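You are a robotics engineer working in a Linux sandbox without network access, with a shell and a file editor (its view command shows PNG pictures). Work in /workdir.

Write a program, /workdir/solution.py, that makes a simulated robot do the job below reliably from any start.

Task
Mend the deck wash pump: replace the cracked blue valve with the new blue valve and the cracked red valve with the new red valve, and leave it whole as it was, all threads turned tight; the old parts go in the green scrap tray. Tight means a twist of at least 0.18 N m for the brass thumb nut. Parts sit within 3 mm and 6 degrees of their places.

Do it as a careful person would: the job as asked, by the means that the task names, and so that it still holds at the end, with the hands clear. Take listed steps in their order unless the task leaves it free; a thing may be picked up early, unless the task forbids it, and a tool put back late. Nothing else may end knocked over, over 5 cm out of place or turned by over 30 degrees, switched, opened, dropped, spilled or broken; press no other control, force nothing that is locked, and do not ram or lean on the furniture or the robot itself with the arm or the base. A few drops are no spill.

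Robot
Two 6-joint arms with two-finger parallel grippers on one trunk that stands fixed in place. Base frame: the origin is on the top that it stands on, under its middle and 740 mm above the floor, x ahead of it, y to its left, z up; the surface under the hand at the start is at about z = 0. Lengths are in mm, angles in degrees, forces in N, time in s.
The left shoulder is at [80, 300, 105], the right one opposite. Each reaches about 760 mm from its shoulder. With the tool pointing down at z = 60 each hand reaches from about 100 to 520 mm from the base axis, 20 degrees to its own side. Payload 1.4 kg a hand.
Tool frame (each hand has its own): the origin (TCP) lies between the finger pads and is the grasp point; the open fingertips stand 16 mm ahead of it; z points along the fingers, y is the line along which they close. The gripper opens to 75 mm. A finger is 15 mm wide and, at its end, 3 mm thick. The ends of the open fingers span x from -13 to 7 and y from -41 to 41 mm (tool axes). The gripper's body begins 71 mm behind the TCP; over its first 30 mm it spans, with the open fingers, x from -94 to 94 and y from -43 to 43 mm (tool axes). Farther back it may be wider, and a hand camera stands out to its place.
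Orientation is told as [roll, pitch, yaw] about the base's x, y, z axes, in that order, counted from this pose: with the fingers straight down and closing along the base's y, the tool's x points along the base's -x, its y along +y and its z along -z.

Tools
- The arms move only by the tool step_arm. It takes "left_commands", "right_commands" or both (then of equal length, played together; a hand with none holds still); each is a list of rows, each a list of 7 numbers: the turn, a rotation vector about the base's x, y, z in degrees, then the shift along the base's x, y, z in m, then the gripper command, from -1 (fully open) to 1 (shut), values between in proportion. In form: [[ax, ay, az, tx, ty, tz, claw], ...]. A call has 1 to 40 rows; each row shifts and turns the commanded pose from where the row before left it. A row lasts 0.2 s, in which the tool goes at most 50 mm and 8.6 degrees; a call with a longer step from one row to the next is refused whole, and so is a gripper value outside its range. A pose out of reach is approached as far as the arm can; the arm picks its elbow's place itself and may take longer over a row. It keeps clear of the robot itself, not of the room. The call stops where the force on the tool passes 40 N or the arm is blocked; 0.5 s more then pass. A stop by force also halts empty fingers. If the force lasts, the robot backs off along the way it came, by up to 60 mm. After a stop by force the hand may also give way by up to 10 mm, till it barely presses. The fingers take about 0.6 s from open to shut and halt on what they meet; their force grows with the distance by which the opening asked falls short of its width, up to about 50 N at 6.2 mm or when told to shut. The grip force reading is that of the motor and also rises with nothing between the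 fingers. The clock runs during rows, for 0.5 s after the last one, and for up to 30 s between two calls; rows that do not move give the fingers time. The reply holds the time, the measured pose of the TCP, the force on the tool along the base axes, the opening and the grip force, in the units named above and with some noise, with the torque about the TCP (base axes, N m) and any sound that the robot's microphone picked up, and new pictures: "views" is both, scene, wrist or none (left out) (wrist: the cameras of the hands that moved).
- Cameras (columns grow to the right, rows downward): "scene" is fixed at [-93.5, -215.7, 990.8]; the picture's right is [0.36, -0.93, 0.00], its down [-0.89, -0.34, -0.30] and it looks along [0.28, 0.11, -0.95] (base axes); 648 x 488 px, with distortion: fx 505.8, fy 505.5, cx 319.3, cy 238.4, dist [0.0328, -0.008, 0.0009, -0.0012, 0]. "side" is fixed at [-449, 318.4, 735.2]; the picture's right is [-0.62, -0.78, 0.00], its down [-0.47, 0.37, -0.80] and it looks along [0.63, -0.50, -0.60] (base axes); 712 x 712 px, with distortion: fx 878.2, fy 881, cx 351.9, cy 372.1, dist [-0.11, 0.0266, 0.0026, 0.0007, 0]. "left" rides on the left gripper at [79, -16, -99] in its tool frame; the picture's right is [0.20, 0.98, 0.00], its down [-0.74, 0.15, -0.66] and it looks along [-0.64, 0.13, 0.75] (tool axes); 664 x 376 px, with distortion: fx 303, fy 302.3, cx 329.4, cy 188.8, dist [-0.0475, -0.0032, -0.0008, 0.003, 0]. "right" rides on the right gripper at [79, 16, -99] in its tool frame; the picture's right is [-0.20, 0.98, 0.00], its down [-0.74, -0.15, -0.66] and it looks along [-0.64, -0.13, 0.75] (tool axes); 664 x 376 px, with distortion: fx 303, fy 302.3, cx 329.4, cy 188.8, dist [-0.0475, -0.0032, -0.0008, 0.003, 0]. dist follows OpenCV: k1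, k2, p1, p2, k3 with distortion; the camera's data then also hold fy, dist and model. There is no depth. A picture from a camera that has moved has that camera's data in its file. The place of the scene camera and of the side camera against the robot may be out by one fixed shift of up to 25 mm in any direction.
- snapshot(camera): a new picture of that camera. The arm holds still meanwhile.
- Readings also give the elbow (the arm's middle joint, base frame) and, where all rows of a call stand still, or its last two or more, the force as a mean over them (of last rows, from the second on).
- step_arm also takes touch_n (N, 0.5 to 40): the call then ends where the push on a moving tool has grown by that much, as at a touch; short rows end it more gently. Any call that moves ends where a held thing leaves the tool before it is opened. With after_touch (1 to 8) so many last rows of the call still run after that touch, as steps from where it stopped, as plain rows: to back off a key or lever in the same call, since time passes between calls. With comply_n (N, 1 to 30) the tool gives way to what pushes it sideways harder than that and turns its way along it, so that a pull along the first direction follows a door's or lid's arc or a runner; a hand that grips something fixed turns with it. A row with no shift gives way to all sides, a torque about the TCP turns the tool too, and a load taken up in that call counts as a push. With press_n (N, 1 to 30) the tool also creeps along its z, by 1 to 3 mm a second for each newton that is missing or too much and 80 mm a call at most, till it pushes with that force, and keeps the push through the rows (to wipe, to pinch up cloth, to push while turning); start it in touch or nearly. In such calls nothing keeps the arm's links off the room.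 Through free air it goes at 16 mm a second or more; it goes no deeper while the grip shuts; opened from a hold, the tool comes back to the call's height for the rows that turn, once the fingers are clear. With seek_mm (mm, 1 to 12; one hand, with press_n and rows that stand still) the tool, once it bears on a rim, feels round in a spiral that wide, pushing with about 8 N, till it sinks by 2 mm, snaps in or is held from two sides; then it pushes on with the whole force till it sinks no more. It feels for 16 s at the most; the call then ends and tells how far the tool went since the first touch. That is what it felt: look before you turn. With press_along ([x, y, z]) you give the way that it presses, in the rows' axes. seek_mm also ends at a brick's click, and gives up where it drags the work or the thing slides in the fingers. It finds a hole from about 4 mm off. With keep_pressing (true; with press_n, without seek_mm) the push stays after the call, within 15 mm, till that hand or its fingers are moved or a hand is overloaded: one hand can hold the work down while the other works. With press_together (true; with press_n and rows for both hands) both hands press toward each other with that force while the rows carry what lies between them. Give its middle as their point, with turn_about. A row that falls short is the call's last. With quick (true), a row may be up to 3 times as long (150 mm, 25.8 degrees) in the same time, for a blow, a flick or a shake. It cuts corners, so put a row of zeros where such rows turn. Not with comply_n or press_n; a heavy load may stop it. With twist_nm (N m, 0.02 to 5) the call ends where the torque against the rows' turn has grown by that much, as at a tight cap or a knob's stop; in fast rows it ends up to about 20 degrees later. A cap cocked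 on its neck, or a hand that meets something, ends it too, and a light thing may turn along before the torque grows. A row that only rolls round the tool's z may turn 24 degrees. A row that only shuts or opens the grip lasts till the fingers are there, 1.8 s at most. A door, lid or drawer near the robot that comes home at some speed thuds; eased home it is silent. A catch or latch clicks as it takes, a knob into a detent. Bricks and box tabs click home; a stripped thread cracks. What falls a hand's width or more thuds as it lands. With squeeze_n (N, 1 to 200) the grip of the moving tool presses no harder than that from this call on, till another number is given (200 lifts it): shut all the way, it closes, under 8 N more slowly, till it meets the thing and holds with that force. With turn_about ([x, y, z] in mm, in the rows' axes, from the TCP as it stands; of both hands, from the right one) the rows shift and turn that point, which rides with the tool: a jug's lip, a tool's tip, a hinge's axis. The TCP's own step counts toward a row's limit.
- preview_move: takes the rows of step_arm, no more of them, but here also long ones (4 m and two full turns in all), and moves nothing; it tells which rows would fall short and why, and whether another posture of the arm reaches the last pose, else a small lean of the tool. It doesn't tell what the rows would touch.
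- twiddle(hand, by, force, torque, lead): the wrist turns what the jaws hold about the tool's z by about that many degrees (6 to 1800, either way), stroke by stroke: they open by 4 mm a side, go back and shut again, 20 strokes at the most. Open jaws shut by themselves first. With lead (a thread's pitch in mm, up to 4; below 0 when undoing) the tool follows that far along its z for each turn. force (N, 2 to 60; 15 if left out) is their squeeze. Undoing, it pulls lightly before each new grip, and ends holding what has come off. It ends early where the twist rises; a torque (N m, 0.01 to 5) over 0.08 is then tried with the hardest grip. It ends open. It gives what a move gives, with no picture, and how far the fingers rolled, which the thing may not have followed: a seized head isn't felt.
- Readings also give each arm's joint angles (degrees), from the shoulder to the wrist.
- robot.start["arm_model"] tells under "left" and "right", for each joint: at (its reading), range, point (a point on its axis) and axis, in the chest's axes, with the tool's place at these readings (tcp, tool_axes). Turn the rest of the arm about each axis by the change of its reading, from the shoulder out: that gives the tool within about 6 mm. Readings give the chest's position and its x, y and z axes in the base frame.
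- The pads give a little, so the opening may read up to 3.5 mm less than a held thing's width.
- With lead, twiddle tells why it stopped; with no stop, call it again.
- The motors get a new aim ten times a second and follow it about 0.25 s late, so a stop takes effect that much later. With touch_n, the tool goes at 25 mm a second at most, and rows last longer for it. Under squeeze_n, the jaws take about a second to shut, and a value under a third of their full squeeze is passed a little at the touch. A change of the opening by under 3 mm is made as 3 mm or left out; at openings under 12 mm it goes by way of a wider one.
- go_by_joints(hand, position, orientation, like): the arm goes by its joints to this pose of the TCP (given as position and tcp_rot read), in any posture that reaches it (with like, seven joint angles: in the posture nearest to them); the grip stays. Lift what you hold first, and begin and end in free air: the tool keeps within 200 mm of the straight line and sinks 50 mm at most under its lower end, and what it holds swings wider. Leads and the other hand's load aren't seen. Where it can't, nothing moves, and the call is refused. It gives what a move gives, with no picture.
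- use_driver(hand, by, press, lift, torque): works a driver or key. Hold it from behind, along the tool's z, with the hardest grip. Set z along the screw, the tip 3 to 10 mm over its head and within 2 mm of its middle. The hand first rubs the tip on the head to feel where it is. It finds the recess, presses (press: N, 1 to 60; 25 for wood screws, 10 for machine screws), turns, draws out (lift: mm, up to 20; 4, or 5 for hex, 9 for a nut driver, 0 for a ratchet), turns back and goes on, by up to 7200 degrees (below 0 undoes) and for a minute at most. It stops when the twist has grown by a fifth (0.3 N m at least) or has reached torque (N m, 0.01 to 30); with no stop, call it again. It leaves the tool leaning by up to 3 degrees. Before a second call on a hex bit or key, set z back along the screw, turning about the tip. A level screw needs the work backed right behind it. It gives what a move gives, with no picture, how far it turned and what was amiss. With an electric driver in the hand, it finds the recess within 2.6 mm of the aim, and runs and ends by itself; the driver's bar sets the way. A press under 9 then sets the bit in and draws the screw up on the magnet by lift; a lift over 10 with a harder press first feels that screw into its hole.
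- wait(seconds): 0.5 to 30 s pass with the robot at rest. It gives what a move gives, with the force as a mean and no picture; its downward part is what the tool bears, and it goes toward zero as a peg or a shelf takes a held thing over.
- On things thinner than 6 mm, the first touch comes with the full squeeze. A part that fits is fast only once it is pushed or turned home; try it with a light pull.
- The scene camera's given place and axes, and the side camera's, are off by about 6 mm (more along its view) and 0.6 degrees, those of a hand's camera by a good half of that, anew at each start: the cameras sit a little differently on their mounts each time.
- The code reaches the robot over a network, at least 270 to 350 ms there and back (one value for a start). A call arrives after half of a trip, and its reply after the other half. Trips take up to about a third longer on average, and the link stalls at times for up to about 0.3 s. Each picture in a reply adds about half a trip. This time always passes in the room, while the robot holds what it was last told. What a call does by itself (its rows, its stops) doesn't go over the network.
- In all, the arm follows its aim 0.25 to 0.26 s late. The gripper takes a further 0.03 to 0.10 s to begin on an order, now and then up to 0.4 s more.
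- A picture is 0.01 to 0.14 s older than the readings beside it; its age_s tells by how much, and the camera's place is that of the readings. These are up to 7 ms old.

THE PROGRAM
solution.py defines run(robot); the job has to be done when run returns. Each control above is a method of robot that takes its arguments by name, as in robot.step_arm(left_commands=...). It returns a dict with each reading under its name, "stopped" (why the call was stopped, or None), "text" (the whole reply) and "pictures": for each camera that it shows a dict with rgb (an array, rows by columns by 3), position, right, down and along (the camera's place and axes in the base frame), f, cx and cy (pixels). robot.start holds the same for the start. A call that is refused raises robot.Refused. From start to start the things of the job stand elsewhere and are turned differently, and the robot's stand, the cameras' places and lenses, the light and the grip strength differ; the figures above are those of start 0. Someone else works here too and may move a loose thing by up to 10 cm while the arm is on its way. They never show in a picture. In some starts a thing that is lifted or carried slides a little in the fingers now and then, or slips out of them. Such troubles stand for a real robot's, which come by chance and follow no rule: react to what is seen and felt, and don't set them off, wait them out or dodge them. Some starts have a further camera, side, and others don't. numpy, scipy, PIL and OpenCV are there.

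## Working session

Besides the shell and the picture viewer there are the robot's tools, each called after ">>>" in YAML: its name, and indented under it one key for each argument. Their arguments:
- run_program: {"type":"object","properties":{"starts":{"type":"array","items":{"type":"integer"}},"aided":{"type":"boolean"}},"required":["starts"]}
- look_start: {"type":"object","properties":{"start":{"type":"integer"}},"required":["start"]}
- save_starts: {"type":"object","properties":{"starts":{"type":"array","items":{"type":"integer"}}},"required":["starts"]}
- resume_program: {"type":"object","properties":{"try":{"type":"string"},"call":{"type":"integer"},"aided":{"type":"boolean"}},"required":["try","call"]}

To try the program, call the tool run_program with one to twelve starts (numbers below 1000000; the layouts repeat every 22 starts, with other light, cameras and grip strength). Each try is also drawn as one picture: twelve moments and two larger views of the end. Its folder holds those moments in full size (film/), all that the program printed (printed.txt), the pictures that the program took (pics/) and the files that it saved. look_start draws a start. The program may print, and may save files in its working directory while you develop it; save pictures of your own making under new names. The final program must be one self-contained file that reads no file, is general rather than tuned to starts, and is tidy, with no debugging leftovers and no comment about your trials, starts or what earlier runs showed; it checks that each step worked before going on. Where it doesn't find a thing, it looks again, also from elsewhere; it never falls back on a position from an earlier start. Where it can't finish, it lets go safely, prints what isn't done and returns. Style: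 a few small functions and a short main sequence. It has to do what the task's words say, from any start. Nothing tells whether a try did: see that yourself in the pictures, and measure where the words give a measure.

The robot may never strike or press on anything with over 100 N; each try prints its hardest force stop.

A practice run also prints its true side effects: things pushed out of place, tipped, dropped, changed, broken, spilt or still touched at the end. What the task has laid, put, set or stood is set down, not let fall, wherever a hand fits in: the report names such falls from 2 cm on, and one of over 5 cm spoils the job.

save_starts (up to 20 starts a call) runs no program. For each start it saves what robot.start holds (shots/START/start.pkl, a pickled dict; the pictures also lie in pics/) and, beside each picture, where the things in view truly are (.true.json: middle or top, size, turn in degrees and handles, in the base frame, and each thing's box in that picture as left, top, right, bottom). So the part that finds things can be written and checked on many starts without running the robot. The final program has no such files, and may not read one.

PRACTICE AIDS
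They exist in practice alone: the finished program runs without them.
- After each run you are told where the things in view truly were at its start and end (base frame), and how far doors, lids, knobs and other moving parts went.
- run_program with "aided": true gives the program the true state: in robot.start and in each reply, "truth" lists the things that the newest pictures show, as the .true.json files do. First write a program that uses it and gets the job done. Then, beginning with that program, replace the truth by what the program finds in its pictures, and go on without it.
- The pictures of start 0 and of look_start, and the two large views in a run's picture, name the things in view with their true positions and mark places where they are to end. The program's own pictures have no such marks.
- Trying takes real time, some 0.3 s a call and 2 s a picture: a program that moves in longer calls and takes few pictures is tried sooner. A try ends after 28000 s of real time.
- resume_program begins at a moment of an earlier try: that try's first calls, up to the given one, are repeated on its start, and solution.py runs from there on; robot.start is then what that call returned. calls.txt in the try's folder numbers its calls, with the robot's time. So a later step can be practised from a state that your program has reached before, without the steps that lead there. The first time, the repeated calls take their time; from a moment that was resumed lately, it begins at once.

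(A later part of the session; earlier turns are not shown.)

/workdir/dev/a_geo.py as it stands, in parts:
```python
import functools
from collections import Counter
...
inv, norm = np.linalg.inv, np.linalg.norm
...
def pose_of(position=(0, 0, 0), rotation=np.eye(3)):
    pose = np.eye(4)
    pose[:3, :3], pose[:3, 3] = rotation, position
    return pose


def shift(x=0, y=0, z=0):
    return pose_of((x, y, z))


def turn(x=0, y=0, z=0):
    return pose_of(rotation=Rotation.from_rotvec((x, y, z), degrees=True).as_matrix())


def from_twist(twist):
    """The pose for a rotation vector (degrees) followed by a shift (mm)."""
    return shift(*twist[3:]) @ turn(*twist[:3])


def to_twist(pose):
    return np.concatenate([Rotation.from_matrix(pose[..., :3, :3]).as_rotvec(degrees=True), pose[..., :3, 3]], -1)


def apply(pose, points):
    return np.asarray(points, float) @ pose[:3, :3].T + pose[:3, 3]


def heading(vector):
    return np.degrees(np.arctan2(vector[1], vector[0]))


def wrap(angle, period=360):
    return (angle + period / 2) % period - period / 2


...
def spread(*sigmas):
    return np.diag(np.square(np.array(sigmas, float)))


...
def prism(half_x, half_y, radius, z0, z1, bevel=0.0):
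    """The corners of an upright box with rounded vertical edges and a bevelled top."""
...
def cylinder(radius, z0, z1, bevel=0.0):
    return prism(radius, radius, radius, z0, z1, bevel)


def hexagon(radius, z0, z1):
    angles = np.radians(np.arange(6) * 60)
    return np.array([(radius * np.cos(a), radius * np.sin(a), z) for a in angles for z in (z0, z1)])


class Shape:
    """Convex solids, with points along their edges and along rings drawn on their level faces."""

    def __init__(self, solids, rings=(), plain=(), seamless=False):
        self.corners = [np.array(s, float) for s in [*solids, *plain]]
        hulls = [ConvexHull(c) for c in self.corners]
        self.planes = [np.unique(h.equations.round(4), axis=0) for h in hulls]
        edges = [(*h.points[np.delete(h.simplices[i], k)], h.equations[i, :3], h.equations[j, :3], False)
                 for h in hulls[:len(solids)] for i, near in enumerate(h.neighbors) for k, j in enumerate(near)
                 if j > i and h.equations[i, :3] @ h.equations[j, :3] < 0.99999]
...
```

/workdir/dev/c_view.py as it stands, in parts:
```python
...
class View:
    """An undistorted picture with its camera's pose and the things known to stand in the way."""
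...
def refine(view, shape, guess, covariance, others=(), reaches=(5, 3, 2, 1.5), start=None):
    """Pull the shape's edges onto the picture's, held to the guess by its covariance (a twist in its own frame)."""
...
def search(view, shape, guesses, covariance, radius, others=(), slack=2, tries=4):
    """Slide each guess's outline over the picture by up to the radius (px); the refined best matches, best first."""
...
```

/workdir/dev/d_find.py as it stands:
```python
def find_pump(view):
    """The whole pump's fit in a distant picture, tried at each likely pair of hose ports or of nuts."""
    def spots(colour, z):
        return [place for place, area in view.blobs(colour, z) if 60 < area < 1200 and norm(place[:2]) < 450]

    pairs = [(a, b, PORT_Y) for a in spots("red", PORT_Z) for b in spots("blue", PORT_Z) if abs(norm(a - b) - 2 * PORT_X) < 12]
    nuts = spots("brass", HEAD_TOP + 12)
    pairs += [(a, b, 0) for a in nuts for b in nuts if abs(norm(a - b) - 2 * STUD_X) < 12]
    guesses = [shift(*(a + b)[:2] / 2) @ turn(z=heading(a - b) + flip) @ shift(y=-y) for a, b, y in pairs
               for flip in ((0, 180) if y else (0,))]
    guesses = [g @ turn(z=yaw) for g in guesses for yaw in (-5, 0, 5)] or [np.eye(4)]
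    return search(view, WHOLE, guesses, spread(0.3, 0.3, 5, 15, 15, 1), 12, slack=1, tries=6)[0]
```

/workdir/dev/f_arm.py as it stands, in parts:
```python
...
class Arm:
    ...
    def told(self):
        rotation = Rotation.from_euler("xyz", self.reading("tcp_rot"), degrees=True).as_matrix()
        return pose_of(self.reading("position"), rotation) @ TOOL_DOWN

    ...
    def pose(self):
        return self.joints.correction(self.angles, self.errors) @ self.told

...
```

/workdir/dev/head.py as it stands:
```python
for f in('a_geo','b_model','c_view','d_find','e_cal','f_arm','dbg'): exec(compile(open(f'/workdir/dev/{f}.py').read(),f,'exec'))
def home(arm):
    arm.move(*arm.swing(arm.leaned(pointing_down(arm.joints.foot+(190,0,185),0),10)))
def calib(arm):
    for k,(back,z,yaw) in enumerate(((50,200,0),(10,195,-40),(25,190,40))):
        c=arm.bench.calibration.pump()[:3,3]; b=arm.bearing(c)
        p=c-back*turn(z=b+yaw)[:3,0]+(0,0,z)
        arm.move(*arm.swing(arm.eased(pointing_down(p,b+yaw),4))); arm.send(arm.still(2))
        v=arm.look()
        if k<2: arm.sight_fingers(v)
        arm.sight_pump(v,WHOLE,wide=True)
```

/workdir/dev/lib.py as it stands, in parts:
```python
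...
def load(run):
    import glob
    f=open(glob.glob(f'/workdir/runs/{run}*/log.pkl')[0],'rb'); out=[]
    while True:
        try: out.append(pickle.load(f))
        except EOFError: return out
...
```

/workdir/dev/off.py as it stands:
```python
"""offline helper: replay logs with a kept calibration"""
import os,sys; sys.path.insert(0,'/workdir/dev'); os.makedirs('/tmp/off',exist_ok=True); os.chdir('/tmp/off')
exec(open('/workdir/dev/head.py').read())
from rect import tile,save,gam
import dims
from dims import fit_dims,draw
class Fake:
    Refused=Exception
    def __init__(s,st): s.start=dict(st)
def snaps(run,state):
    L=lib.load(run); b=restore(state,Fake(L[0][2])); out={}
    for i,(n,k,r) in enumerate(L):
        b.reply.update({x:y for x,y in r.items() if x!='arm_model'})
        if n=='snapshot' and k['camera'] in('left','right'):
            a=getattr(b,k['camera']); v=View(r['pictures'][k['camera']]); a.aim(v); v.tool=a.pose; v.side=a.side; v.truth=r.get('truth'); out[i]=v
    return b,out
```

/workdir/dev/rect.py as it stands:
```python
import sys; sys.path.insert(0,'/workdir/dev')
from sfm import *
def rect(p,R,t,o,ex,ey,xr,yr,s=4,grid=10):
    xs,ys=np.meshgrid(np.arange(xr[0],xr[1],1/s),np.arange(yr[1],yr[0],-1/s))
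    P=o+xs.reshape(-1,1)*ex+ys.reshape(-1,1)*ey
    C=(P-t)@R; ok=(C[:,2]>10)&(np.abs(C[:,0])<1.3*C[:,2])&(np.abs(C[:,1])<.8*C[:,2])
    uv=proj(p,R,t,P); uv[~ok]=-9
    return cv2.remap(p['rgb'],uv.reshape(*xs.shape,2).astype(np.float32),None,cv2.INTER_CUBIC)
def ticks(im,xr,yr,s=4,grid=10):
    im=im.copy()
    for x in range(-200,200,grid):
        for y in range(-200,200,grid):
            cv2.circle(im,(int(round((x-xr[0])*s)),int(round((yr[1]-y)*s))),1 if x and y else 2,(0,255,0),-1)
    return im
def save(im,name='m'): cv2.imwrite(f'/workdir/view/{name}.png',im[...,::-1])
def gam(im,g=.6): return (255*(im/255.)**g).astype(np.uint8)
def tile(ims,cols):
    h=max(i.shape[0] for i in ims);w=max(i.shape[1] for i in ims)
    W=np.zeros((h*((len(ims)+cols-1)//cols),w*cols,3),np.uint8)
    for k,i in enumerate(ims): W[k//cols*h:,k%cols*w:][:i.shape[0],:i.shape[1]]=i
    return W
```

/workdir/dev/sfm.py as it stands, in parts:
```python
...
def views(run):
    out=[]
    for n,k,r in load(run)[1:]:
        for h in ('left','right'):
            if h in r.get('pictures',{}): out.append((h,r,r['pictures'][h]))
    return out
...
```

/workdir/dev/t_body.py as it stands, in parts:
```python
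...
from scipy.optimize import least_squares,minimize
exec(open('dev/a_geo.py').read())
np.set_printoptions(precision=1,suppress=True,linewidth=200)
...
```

View /workdir/view/m.png

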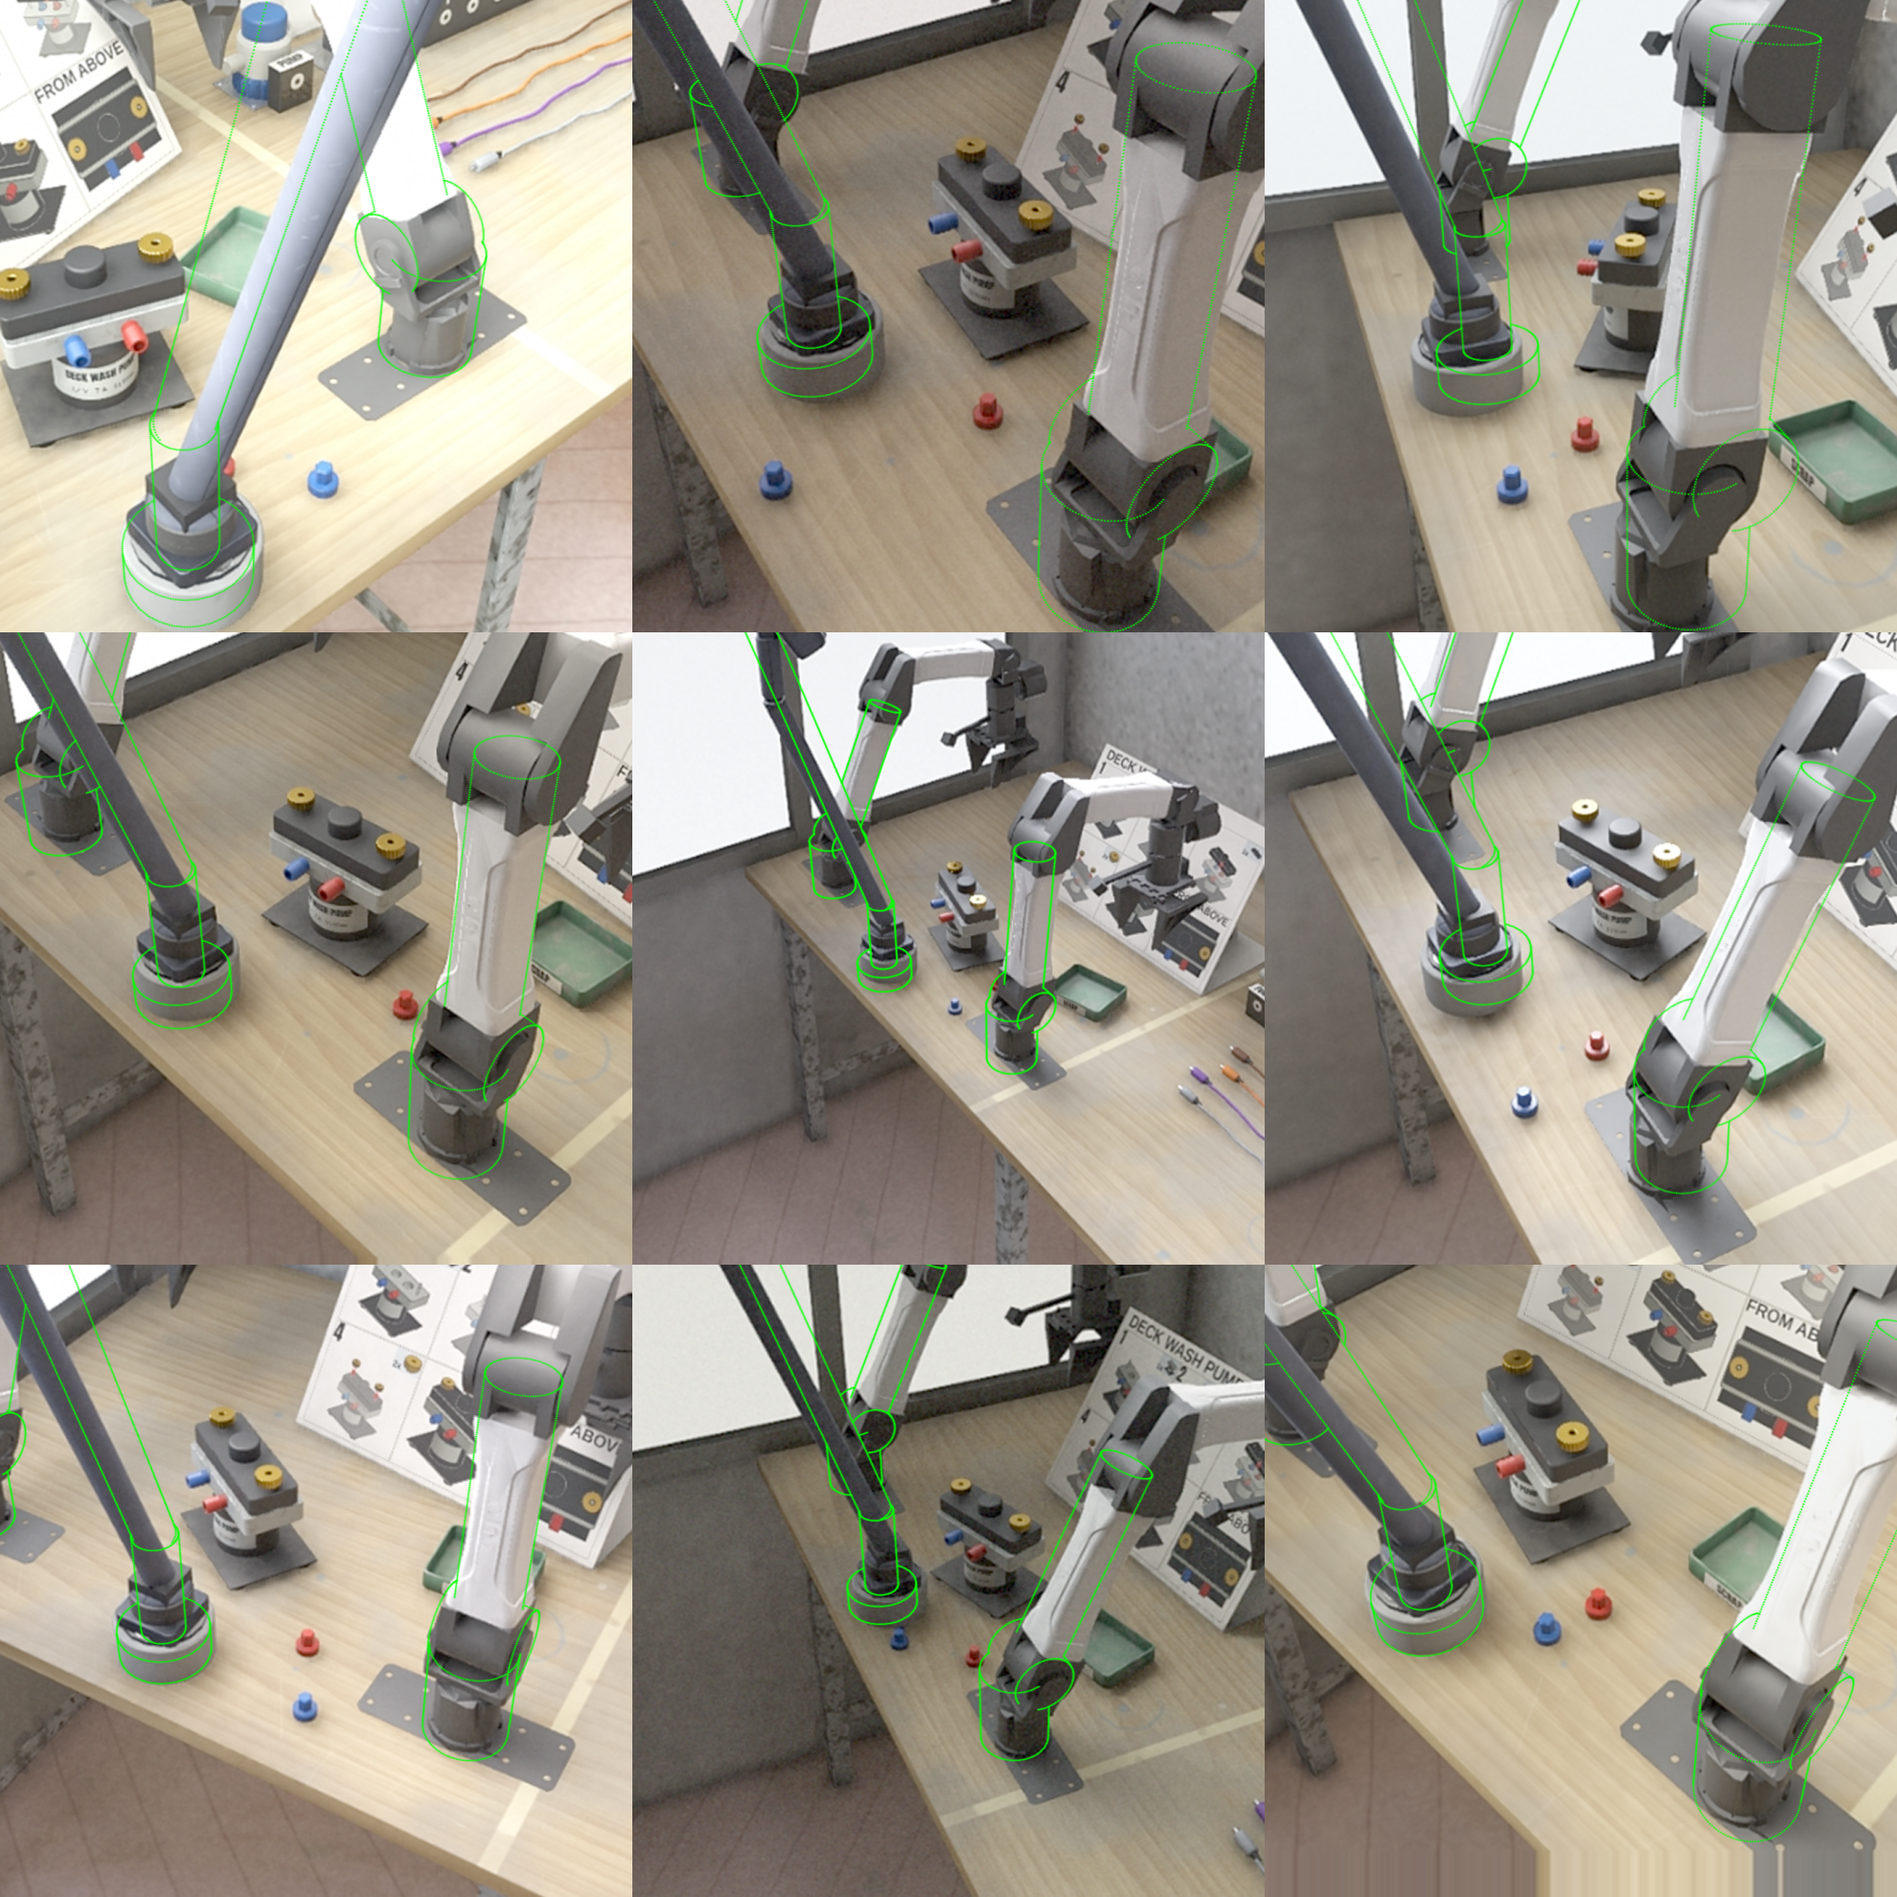

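```bash
cd /workdir; mkdir -p dev/old; cp dev/[a-f]_*.py dev/head.py dev/dbg.py dev/off.py dev/old/; cat dev/t_cal.py dev/t_scene.py; python3 -c "import scipy,numpy,cv2;print(scipy.__version__,numpy.__version__,cv2.__version__)"; grep -h -o "\] [a-zA-Z].*" runs/01*/out.txt | grep -v "pump \|nut " | sed 's/[-0-9.]\+/N/g' | cut -c1-200 | sort | uniq -c | sort -rn | head -5; cat runs/0{08,09,10,11}*/out.txt | grep "^  #" | sed 's/.*w[0-9.]*\/[-0-9.]* //' | sed 's/[-0-9.]\+/N/g' | cut -c1-220 | sort | uniq -c | sort -rn | head -20
```

```text
import sys; sys.path.insert(0,'/workdir/dev')
for f in('a_geo','b_model','c_view','d_find','e_cal'): exec(open(f'/workdir/dev/{f}.py').read())
import pickle,json,time,lib
from rect import views
for run in sys.argv[1:]:
    st=lib.load(run)[0][2]; J={h:Joints(st['arm_model'][h],np.array(st['chest position'])) for h in('left','right')}
    cal=Calibration(J,find_pump(View(st['pictures']['scene'])).pose); n={'left':0,'right':0}; E=[]
    for h,r,p in views(run):
        t0=time.time(); v=View(p); q=np.array(r[h+'_joint angles'])[J[h].used]; T=pose_of(*lib.pose(r,h))
        v.camera=cal.camera(h,q,v.told); tool=J[h].correction(q,cal.errors(h))@T
        if n[h]<2:
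            f=search(v,fingers(75),[tool],spread(.3,.3,.3,3,3,3),22,tries=1)[0]; print('fingers',to_twist(inv(tool)@f.pose),f.share)
            cal.add(h,q,v.told,T,inv(v.camera)@f.pose,inv(f.information)+spread(.2,.2,.2,.4,.2,.4))
            v.camera=cal.camera(h,q,v.told); tool=J[h].correction(q,cal.errors(h))@T
        v.blockers=[(fingers(75),tool)]; cov,play=cal.expect(h,q,v.told,tool); P=cal.pump()
        if n[h]<2:
            rng=np.random.default_rng(0); G=[P]+[P@from_twist(t) for t in rng.multivariate_normal(np.zeros(6),cov,40)]
            f=search(v,WHOLE,G,cov,60)[0]
        else: f=refine(v,WHOLE,P,cov*2)
        n[h]+=1; d=to_twist(inv(tool)@P@inv(f.pose)@tool)
        if f.share>.3: cal.add(h,q,v.told,None,inv(v.camera)@f.pose,inv(f.information+1e-4*np.eye(6))+play)
        if n[h]<6: print(h,d,f'{f.share:.2f} {f.amount:.0f} {time.time()-t0:.1f}s')
        else: E.append(np.r_[d,f.share])
    print('rms',np.sqrt(np.mean(np.square(E),0)),'max',np.abs(E).max(0),'min share',np.min(E,0)[6]); print(cal.values[:15]); print(cal.values[15:]); print(np.sqrt(np.diag(cal.covariance))[15:])
import sys; sys.path.insert(0,'/workdir/dev')
for f in('a_geo','b_model','c_view','d_find'): exec(open(f'/workdir/dev/{f}.py').read())
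import pickle,json,time
for s in range(40):
    d=pickle.load(open(f'/workdir/shots/{s}/start.pkl','rb')); line=str(s)
    t=[t for t in json.load(open(f'/workdir/shots/{s}/pics/000_scene.true.json'))['things'] if t['name']=='black pump head'][0]
    for c in('scene','side'):
        t0=time.time(); f=find_pump(View(d['pictures'][c]))
        line+=f"  {c} {(f.pose[:2,3]-t['centre'][:2]).round().tolist()} {wrap(heading(f.pose[:,0])-t['yaw']):.1f} sh {f.share:.2f} {f.amount:.0f} {time.time()-t0:.1f}s"
    print(line)
1.16.1 2.3.5 4.12.0
    352 ] qN N F[N, N, N] Mz N wN/N  
     10 ] qN N F[N, N, N] Mz N wN/N  left hand out of reach, approached as far as the arm can: row N (row N: the arm would meet the robot's body; short by N mm and N degrees)
      4 ] qN N F[N, N, N] Mz N wN/N  right hand out of reach, approached as far as the arm can: row N (row N: the arm would meet the robot's body; short by N mm and N degrees)
      2 ] qN N F[N, N, N] Mz N wN/N stopped in row N (right hand): the force on the tool changed by as much as was asked; the commanded pose now lies on the row's line, as far along as the tool got stopped in
      1 ] qN N F[N, N, N] Mz N wN/N stopped in row N (right hand): the torque grew by the amount asked; the commanded pose is now the measured one stopped in row N (right hand): the torque grew by the amount 
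    454  
     10  left hand out of reach, approached as far as the arm can: row N (row N: the arm would meet the robot's body; short by N mm and N degrees)
      4  right hand out of reach, approached as far as the arm can: row N (row N: the arm would meet the robot's body; short by N mm and N degrees)
      2 stopped in row N (right hand): the force on the tool changed by as much as was asked; the commanded pose now lies on the row's line, as far along as the tool got stopped in row N (right hand): the force on the tool chang
      1 stopped in row N (right hand): the torque grew by the amount asked; the commanded pose is now the measured one stopped in row N (right hand): the torque grew by the amount asked; the commanded pose is now the measured on
      1 stopped in row N (left hand): the force on the tool changed by as much as was asked; the commanded pose now lies on the row's line, as far along as the tool got stopped in row N (left hand): the force on the tool changed
      1  right hand out of reach, approached as far as the arm can: row N (row N: joint N at its end (N is at the shoulder); short by N mm and N degrees)
```

```bash
cd /workdir/dev; python3 - <<'E'
s=open('a_geo.py').read()
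s=s.replace('''def to_twist(pose):
    return np.concatenate([Rotation.from_matrix(pose[..., :3, :3]).as_rotvec(degrees=True), pose[..., :3, 3]], -1)
''','''def to_twist(pose):
    turns = Rotation.from_matrix(pose[..., :3, :3].reshape(-1, 3, 3)).as_rotvec(degrees=True)
    return np.concatenate([turns.reshape(pose[..., :3, 3].shape), pose[..., :3, 3]], -1)
''')
s=s.replace('''    return np.asarray(points, float) @ pose[:3, :3].T + pose[:3, 3]
''','''    return np.asarray(points, float) @ pose[:3, :3].T + pose[:3, 3]
''')
s=s.replace('''class Shape:
''','''def box(xs, ys, zs):
    return np.array([(x, y, z) for x in xs for y in ys for z in zs], float)


def segment_distance(points, start, end):
    way = end - start
    along = np.clip(((points - start) * way).sum(-1) / (way * way).sum(-1), 0, 1)
    return norm(points - start - along[..., None] * way, axis=-1)


class Shape:
''')
s=s.rstrip()+'''

    def gaps(self, points):
        """For each row of points, about how near it comes to each solid."""
        gaps = []
        for corners, planes in zip(self.corners, self.planes):
            gap = np.maximum(corners.min(0) - points, points - corners.max(0)).max(-1)
            near = gap < 25
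            gap[near] = np.maximum(gap[near], (points[near] @ planes[:, :3].T + planes[:, 3]).max(-1))
            gaps.append(gap.min(-1))
        return gaps

    @functools.cached_property
    def skin(self):
        """Points spread over the solids' surfaces, some millimetres apart."""
        points = []
        for hull in map(ConvexHull, self.corners):
            for a, b, c in hull.points[hull.simplices]:
                count = int(max(norm(b - a), norm(c - a), norm(c - b)) / 5) + 1
                points += [a + ((b - a) * i + (c - a) * j) / count for i in range(count + 1) for j in range(count + 1 - i)]
        points = np.vstack([*self.corners, points])
        return points[np.unique(np.floor(points / 7), axis=0, return_index=True)[1]]


'''
open('a_geo.py','w').write(s)
E
cat > b_model.py <<'E'
# ---------------------------------------------------------------- the things, each in its own frame (mm)

STUD_X, STUD_TOP, SEAT_X, SEAT_FLOOR, BODY_TOP, HEAD_TOP = 58.0, 129.0, 23.0, 90.0, 100.0, 122.0
PORT_X, PORT_Y, PORT_Z, NUT_HEIGHT, TRAY_FLOOR = 23.0, -46.0, 88.6, 15.3, 4.0
ENDS = (-STUD_X, STUD_X)
BODY_SOLIDS = [prism(73.9, 34.05, 6.2, 77, BODY_TOP), prism(69.5, 52.1, 0.3, 8.4, 8.6), cylinder(34.2, 8.6, 77),
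               *[apply(shift(x, 0, PORT_Z) @ turn(x=90), cylinder(7.6, 34, 56.8)) for x in (-PORT_X, PORT_X)]]
HEAD_SOLIDS = [prism(73.85, 27.85, 6, 0, 22), cylinder(16.7, 22, 40, bevel=1.5)]
CLOSED_SOLIDS = BODY_SOLIDS + [solid + (0, 0, BODY_TOP) for solid in HEAD_SOLIDS]

NUT = Shape([cylinder(13.55, 6, NUT_HEIGHT), cylinder(7.5, 0, 6)], rings=[(0, 0, NUT_HEIGHT, 3.46)])
VALVE = Shape([cylinder(12.2, 0.8, 10.2), hexagon(7.15, 10.2, 25)])
HEAD = Shape(HEAD_SOLIDS, rings=[(x, 0, 22, 3.46) for x in ENDS])
TRAY = Shape([prism(55, 44.7, 5.5, 0, 25)])
TRAY_WALLS = Shape([], plain=[box(xs, ys, (0, 25)) for s in (-1, 1)
                              for xs, ys in (((-55, 55), (40 * s, 45 * s)), ((50 * s, 55 * s), (-45, 45)))])
OPEN_PUMP = Shape(BODY_SOLIDS + [cylinder(2.8, BODY_TOP, STUD_TOP) + (x, 0, 0) for x in ENDS],
                  rings=[(x, 0, BODY_TOP, 13.26) for x in (-SEAT_X, SEAT_X)])
CLOSED_PUMP = Shape(CLOSED_SOLIDS)
WHOLE_PUMP = Shape(CLOSED_SOLIDS + [NUT.corners[0] + (x, 0, HEAD_TOP) for x in ENDS],
                   rings=[(x, 0, HEAD_TOP + NUT_HEIGHT, 3.46) for x in ENDS])

# ---------------------------------------------------------------- the robot's own shape

OPEN = 75.0
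# A finger's cross sections in the tool frame: z, near x, far x, inner y, outer y.
FINGER = [(14.4, 6.2, -4.7, 0, 2.7), (0, 6.3, -17.7, 0, 5.3), (-12.5, 6.5, -29, 0.8, 7.4), (-48, 6.5, -61, 3, 22)]
WRIST = Shape([], plain=[cylinder(31, -250, -75) + (-44, 0, 0), box((74, 98), (-28, 28), (-118, -94))])
POLE = Shape([], plain=[cylinder(48, 0, 42), cylinder(34, 42, 105),
                        np.vstack([cylinder(18, 105, 105), cylinder(18, 700, 700) + (-190, 0, 0)])])


@functools.lru_cache(None)
def fingers(opening):
    """The gripper at this opening, in the tool frame."""
    solids, plain = [], [box((-94, 10), (-52, 52), (-80, -63))]
    for side in (-1, 1):
        cuts = [[(x, side * (y + opening / 2), z) for x, y in ((near, inner), (near, outer), (far, inner), (far, inner + 1))]
                for z, near, far, inner, outer in FINGER]
        solids += [a + b for a, b in zip(cuts, cuts[1:])]
        plain.append(box((7, -90), side * (np.array([3, 24]) + opening / 2), (-48, -70)))
    return Shape(solids, plain=plain, seamless=True)


E
cat > e_cal.py <<'E'
# ---------------------------------------------------------------- where the hands truly are

class Joints:
    """An arm's kinematics in the base frame."""

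    def __init__(self, model, chest):
        self.used = [i for i, axis in enumerate(model["axis"]) if any(axis)]
        self.at, self.range, axes, points = (np.array(model[key], float)[self.used] for key in ("at", "range", "axis", "point"))
        axes, self.points = axes / norm(axes, axis=1, keepdims=True), points + chest
        self.foot = self.points[0] * (1, 1, 0)
        self.tool = pose_of(model["tcp"] + chest, Rotation.from_matrix(np.transpose(model["tool_axes"])).as_matrix())
        self.screws = np.zeros((6, 4, 4))
        self.screws[:, :3, :3], self.screws[:, :3, 3] = np.cross(np.eye(3), axes[:, None]), np.cross(self.points, axes)

    def links(self, angles):
        """How each link has moved from where the model tells it."""
        turns = np.radians(angles - self.at)[..., None, None]
        moves = np.eye(4) + np.sin(turns) * self.screws + (1 - np.cos(turns)) * (self.screws @ self.screws)
        return list(itertools.accumulate(np.moveaxis(moves, -3, 0), np.matmul))

    def forward(self, angles):
        return self.links(angles)[-1] @ self.tool

    def bent(self, angles, errors):
        """The tool's true pose at these readings, given six joint offsets and the sag of three joints."""
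        reach = (norm(self.forward(angles)[..., :2, 3] - self.foot[:2], axis=-1) - 280) / 100
        lean = (180 - angles[..., 1:4].sum(-1)) / 20
        true = angles + errors[:6]
        true[..., 1:4] += np.stack([reach, reach, lean], -1) * errors[6:9]
        return self.forward(true)

    def correction(self, angles, errors):
        return self.bent(angles, errors) @ inv(self.forward(angles))

    def solve(self, poses, errors):
        """The readings at which the tool truly has these poses, elbow up; far out of range where there are none."""
        poses = np.asarray(poses)
        bearing = heading((poses @ (-44, 0, -166, 1))[:, :3].T - self.foot[:, None])
        angles = np.tile([0.0, 0, 115, 65, 90, 0], (len(poses), 1))
        angles[:, 0], angles[:, 5] = bearing, wrap(bearing - heading(-poses[:, :, 0].T))
        nudges, back = np.vstack([np.zeros(6), np.eye(6) * 0.01]), inv(poses)[:, None]
        busy = np.arange(len(poses))
        for _ in range(14):
            misses = to_twist(back[busy] @ self.bent(angles[busy, None] + nudges, errors))
            slope = (misses[:, 1:] - misses[:, :1]) / 0.01
            step = np.linalg.solve(slope @ slope.transpose(0, 2, 1) + 1e-6 * np.eye(6), slope @ misses[:, 0, :, None])[..., 0]
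            angles[busy] -= step * 30 / np.maximum(np.abs(step).max(1, keepdims=True), 30)
            busy = busy[norm(misses[:, 0], axis=1) > 0.3]
            if not len(busy):
                break
        angles[busy] = 180
        return angles

    def slack(self, angles):
        """By how many degrees the joints stay inside their ranges."""
        return np.minimum(angles - self.range[:, 0], self.range[:, 1] - angles).min(-1)


class Calibration:
    """A Kalman filter for both arms' joint errors and camera mounts and for the pump's place."""

    MEAN = np.array([0] * 6 + [0.15, 0.1, 0] + [0] * 6, float)
    SIGMA = np.array([2, 0.8, 0.9, 2.5, 2, 3, 0.1, 0.1, 0.1, 0.25, 0.25, 0.25, 3, 3, 3])
    DRIFT = spread(*([0.03] * 6 + [0] * 9) * 2, 0.05, 0.1, 0.1)
    PLAY = spread(0.1, 0.1, 0.12, 0.35, 0.35, 0.3)

    def __init__(self, joints):
        self.joints = joints
        self.values = np.r_[self.MEAN, self.MEAN, 0, 0, 0]
        self.covariance = spread(*self.SIGMA, *self.SIGMA, 0, 0, 0)

    def move_pump(self, pose, doubt):
        """Let the pump stand about here, give or take so many millimetres more."""
        self.values[30:] = heading(pose[:, 0]), *pose[:2, 3]
        self.covariance[30:, 30:] += spread(doubt / 3, doubt, doubt)

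    def errors(self, side, values=None):
        return (self.values if values is None else values)[15 * (side == "left"):][:15]

    def pump(self, values=None):
        yaw, x, y = (self.values if values is None else values)[30:]
        return shift(x, y) @ turn(z=yaw)

    def camera(self, side, angles, told, values=None):
        errors = self.errors(side, values)
        return self.joints[side].correction(angles, errors) @ told @ from_twist(errors[9:])

    def slopes(self, function):
        """A function of the values and its derivatives by them."""
        here = function(self.values)
        return here, np.array([function(self.values + d) - here for d in np.eye(33) * 1e-3]).T / 1e-3

    def expect(self, predict, tool):
        """The covariance of the pump's predicted pose in a camera, and the part of it that is the joints' play."""
        back = inv(predict(self.values))
        _, slope = self.slopes(lambda values: to_twist(back @ predict(values)))
        offset = inv(tool) @ self.pump()
        lever = np.array([to_twist(inv(offset) @ from_twist(d) @ offset) for d in np.eye(6) * 1e-3]).T / 1e-3
        play = lever @ self.PLAY @ lever.T
        return slope @ self.covariance @ slope.T + play, play

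    def add(self, predict, seen, noise):
        """Take in a pose seen in a camera, given how the values predict it."""
        before, prior = self.values, self.covariance + self.DRIFT
        for _ in range(3):
            miss, slope = self.slopes(lambda values: to_twist(inv(seen) @ predict(values)))
            miss = miss + slope @ (before - self.values)
            total = slope @ prior @ slope.T + noise
            gain = prior @ slope.T @ inv(total + noise * max(miss @ inv(total) @ miss / 15 - 1, 0))
            self.values = before - gain @ miss
        self.covariance = prior - gain @ slope @ prior
        self.covariance = (self.covariance + self.covariance.T) / 2


E
sed -i 's/^import functools$/import functools\nimport itertools/' a_geo.py; sed -i 's/WHOLE,/WHOLE_PUMP,/' d_find.py
cat > t_cal.py <<'E'
import sys; sys.path.insert(0,'/workdir/dev')
for f in('a_geo','b_model','c_view','d_find','e_cal'): exec(open(f'/workdir/dev/{f}.py').read())
import pickle,json,time,lib
from rect import views
for run in sys.argv[1:]:
    st=lib.load(run)[0][2]; J={h:Joints(st['arm_model'][h],np.array(st['chest position'])) for h in('left','right')}
    cal=Calibration(J); cal.move_pump(find_pump(View(st['pictures']['scene'])).pose,15); n={'left':0,'right':0}; E=[]
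    for h,r,p in views(run):
        t0=time.time(); v=View(p); q=np.array(r[h+'_joint angles'])[J[h].used]; T=pose_of(*lib.pose(r,h))
        v.camera=cal.camera(h,q,v.told); tool=J[h].correction(q,cal.errors(h))@T
        if n[h]<2:
            f=search(v,fingers(75),[tool],spread(.3,.3,.3,3,3,3),22,tries=1)[0]
            cal.add(lambda x:inv(v.told@from_twist(cal.errors(h,x)[9:]))@T,inv(v.camera)@f.pose,inv(f.information)+spread(.2,.2,.2,.4,.2,.4))
            v.camera=cal.camera(h,q,v.told); tool=J[h].correction(q,cal.errors(h))@T
        pr=lambda x:inv(cal.camera(h,q,v.told,x))@cal.pump(x)
        v.blockers=[(fingers(75),tool)]; cov,play=cal.expect(pr,tool); P=cal.pump()
        if n[h]<2:
            rng=np.random.default_rng(0); G=[P]+[P@from_twist(t) for t in rng.multivariate_normal(np.zeros(6),cov,40)]
            f=search(v,WHOLE_PUMP,G,cov,60)[0]
        else: f=refine(v,WHOLE_PUMP,P,cov*2)
        n[h]+=1; d=to_twist(inv(tool)@P@inv(f.pose)@tool)
        if f.share>.3: cal.add(pr,inv(v.camera)@f.pose,inv(f.information+1e-4*np.eye(6))+play)
        if n[h]<4: print(h,d,f'{f.share:.2f} {f.amount:.0f} {time.time()-t0:.1f}s')
        else: E.append(np.r_[d,f.share])
    print('rms',np.sqrt(np.mean(np.square(E),0)),'max',np.abs(E).max(0),'min share',np.min(E,0)[6]); print(cal.values[:15]); print(cal.values[15:])
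    j=J['right']; Q=np.random.default_rng(0).uniform([-40,-30,90,30,60,-110],[150,30,150,85,120,110],(1000,6)); t0=time.time(); A=j.solve(j.bent(Q,cal.errors('right')),cal.errors('right')); print('ik',np.percentile(np.abs(A-Q).max(1),[50,99,100]),time.time()-t0)
E
python3 t_cal.py 004_start0 004_start1; sed 's#/workdir/dev/{f}#/workdir/dev/old/{f}#' <<'E' > /tmp/oldcal.py
import sys; sys.path.insert(0,'/workdir/dev')
for f in('a_geo','b_model','c_view','d_find','e_cal'): exec(open(f'/workdir/dev/{f}.py').read())
import pickle,json,time,lib
from rect import views
for run in sys.argv[1:]:
    st=lib.load(run)[0][2]; J={h:Joints(st['arm_model'][h],np.array(st['chest position'])) for h in('left','right')}
    cal=Calibration(J,find_pump(View(st['pictures']['scene'])).pose); n={'left':0,'right':0}; E=[]
    for h,r,p in views(run):
        t0=time.time(); v=View(p); q=np.array(r[h+'_joint angles'])[J[h].used]; T=pose_of(*lib.pose(r,h))
        v.camera=cal.camera(h,q,v.told); tool=J[h].correction(q,cal.errors(h))@T
        if n[h]<2:
            f=search(v,fingers(75),[tool],spread(.3,.3,.3,3,3,3),22,tries=1)[0]
            cal.add(h,q,v.told,T,inv(v.camera)@f.pose,inv(f.information)+spread(.2,.2,.2,.4,.2,.4))
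            v.camera=cal.camera(h,q,v.told); tool=J[h].correction(q,cal.errors(h))@T
        v.blockers=[(fingers(75),tool)]; cov,play=cal.expect(h,q,v.told,tool); P=cal.pump()
        if n[h]<2:
            rng=np.random.default_rng(0); G=[P]+[P@from_twist(t) for t in rng.multivariate_normal(np.zeros(6),cov,40)]
            f=search(v,WHOLE,G,cov,60)[0]
        else: f=refine(v,WHOLE,P,cov*2)
        n[h]+=1; d=to_twist(inv(tool)@P@inv(f.pose)@tool)
        if f.share>.3: cal.add(h,q,v.told,None,inv(v.camera)@f.pose,inv(f.information+1e-4*np.eye(6))+play)
        if n[h]>=4: E.append(np.r_[d,f.share])
    print('rms',np.sqrt(np.mean(np.square(E),0)),'max',np.abs(E).max(0),'min share',np.min(E,0)[6]); print(cal.values[:15]); print(cal.values[15:])
E
python3 /tmp/oldcal.py 004_start0 004_start1
```

```text
right [-1.27  0.5   2.47 -3.87  1.08  2.61] 0.65 212 1.0s
right [-0.09 -0.09  0.26  0.06 -0.66  0.38] 0.60 293 1.0s
right [-0.07  0.2   0.07  0.78  2.66  0.43] 0.56 260 0.1s
left [  0.87  -5.35   4.76   2.13 -32.27 -15.96] 0.11 57 0.8s
left [  3.03  -1.33   3.72 -17.76 -23.29   1.22] 0.16 104 1.0s
left [ 0.45  0.67  0.3  -1.47 -0.09  0.33] 0.13 67 0.1s
rms [0.91 0.94 0.66 1.62 1.47 2.05 0.48] max [3.44 3.32 2.08 4.99 4.78 5.34 0.71] min share 0.06061156492262105
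[-0.75  0.33  0.6   0.18 -0.74  3.39  0.2   0.18  0.03  0.24  0.15  0.07 -0.9   0.81  2.79]
[   0.      0.      0.      0.      0.      0.      0.15    0.1     0.     -0.      0.13    0.22    1.09   -1.36   -3.95 -107.19  203.66  -49.04]
ik [0. 0. 0.] 0.11078000068664551
right [ 2.43 -0.18  3.02 -0.64 14.71 -0.73] 0.61 182 0.9s
right [ 0.25 -0.23 -0.16 -0.53  0.99  0.02] 0.60 304 1.2s
right [-0.1   0.08 -0.01  0.05  0.6   0.38] 0.58 265 0.1s
left [-1.46 -0.92  1.5  -3.14 -0.84  1.87] 0.49 270 0.9s
left [ 0.27 -0.12  0.33  1.   -3.2   0.51] 0.48 304 1.0s
left [ 0.14 -0.16 -0.09 -0.28 -0.73  0.21] 0.59 218 0.1s
rms [0.1  0.11 0.12 0.52 0.75 0.45 0.55] max [0.28 0.26 0.29 1.21 1.48 1.12 0.64] min share 0.44562406242048425
[ 0.74  0.27 -0.03 -1.87  2.02  2.91  0.11  0.08  0.13 -0.09  0.17 -0.    0.12  0.81 -5.5 ]
[  0.1    0.56  -0.42  -0.93   1.14  -2.8    0.11   0.08   0.11  -0.05   0.09   0.02  -1.69   2.36  -2.   -88.63 174.59 -18.78]
ik [0. 0. 0.] 0.10945940017700195
rms [0.13 0.13 0.11 0.47 0.65 0.35 0.57] max [0.26 0.27 0.23 1.17 1.44 0.71 0.71] min share 0.366912296838163
[-2.63  0.22  0.59  0.19 -0.82  3.45  0.23  0.14  0.03  0.23  0.15  0.05 -0.88  0.82  2.78]
[   2.75   -0.43    0.05   -5.75    0.03   -1.09    0.22    0.11   -0.03    0.07    0.24    0.3     0.7    -0.92   -3.73 -109.14  211.52  -53.97]
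rms [0.1  0.1  0.12 0.43 0.74 0.38 0.55] max [0.24 0.22 0.34 0.9  1.54 1.04 0.64] min share 0.4576246784544802
[ 0.72  0.32 -0.   -1.91  1.96  2.92  0.1   0.08  0.18 -0.02  0.15 -0.01  0.19  0.95 -5.47]
[  0.1    0.69  -0.5   -0.97   1.1   -2.77   0.1    0.09   0.14  -0.03   0.11   0.04  -1.76   2.41  -2.02 -88.6  174.74 -19.4 ]
```

```bash
cd /workdir/dev; cat > t_wide.py <<'E'
import sys; sys.path.insert(0,'/workdir/dev')
for f in('a_geo','b_model','c_view','d_find','e_cal'): exec(open(f'/workdir/dev/{f}.py').read())
import pickle,json,time,lib
from rect import views
cases=[]
for run in('004_start0','004_start1','004_start4'):
    st=lib.load(run)[0][2]; J={h:Joints(st['arm_model'][h],np.array(st['chest position'])) for h in('left','right')}
    P=find_pump(View(st['pictures']['scene'])).pose; n={'left':0,'right':0}
    for h,r,p in views(run):
        n[h]+=1
        if n[h]>6: continue
        cal=Calibration(J); cal.move_pump(P,15)
        v=View(p); q=np.array(r[h+'_joint angles'])[J[h].used]; T=pose_of(*lib.pose(r,h))
        cal.values[:30]+=np.random.default_rng(len(cases)).normal(size=30)*np.tile(cal.SIGMA*(np.arange(15)<6),2)*.7
        v.camera=cal.camera(h,q,v.told); tool=J[h].correction(q,cal.errors(h))@T
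        pr=lambda x:inv(cal.camera(h,q,v.told,x))@cal.pump(x)
        v.blockers=[(fingers(75),tool)]; cov,play=cal.expect(pr,tool); cases.append((v,P,cov))
def hunt(view,shape,guess,covariance,rounds,others=()):
    best=Fit(guess); rng=np.random.default_rng(0)
    for scale,radius,slack,count,tries in rounds:
        twists=rng.multivariate_normal(np.zeros(6),covariance*scale**2,count)
        fit=search(view,shape,[best.pose]+[best.pose@from_twist(t) for t in twists],covariance,radius,others,slack,tries)[0]
        best=max(best,fit,key=lambda f:f.share*f.amount)
    return best
for R in ([(1,70,2,40,4)],[(1.3,100,4,40,4),(.7,40,3,30,4),(.4,12,2,20,3)],[(1.3,100,5,60,6),(.7,40,3,30,4)],[(1.3,100,3,120,8),(.5,20,2,20,3)]):
    t0=time.time(); sh=np.array([hunt(v,WHOLE_PUMP,P,cov,R).share for v,P,cov in cases]); print(R,(sh>.38).sum(),len(sh),(time.time()-t0)/len(sh)); print(sh)
E
python3 t_wide.py
```

```text
[(1, 70, 2, 40, 4)] 23 36 0.6825077997313606
[0.64 0.6  0.28 0.43 0.26 0.43 0.33 0.19 0.52 0.57 0.47 0.51 0.6  0.38 0.57 0.2  0.5  0.36 0.48 0.48 0.63 0.6  0.44 0.51 0.62 0.6  0.27 0.36 0.41 0.34 0.37
 0.53 0.68 0.42 0.24 0.09]
[(1.3, 100, 4, 40, 4), (0.7, 40, 3, 30, 4), (0.4, 12, 2, 20, 3)] 33 36 1.750796251826816
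[0.64 0.6  0.32 0.66 0.3  0.58 0.52 0.49 0.52 0.56 0.5  0.42 0.6  0.6  0.57 0.46 0.5  0.59 0.48 0.48 0.63 0.6  0.47 0.53 0.62 0.6  0.61 0.49 0.58 0.58 0.53
 0.53 0.68 0.63 0.53 0.34]
[(1.3, 100, 5, 60, 6), (0.7, 40, 3, 30, 4)] 35 36 1.5665668514039781
[0.64 0.6  0.57 0.66 0.31 0.57 0.52 0.49 0.52 0.56 0.47 0.51 0.6  0.59 0.57 0.47 0.5  0.59 0.48 0.48 0.63 0.6  0.46 0.53 0.62 0.6  0.61 0.48 0.57 0.58 0.53
 0.53 0.68 0.63 0.52 0.53]
[(1.3, 100, 3, 120, 8), (0.5, 20, 2, 20, 3)] 35 36 1.9403501749038696
[0.64 0.6  0.58 0.66 0.37 0.58 0.52 0.49 0.52 0.56 0.5  0.51 0.59 0.6  0.57 0.47 0.5  0.59 0.48 0.48 0.63 0.6  0.46 0.53 0.62 0.6  0.61 0.49 0.57 0.58 0.53
 0.53 0.68 0.63 0.53 0.53]
```

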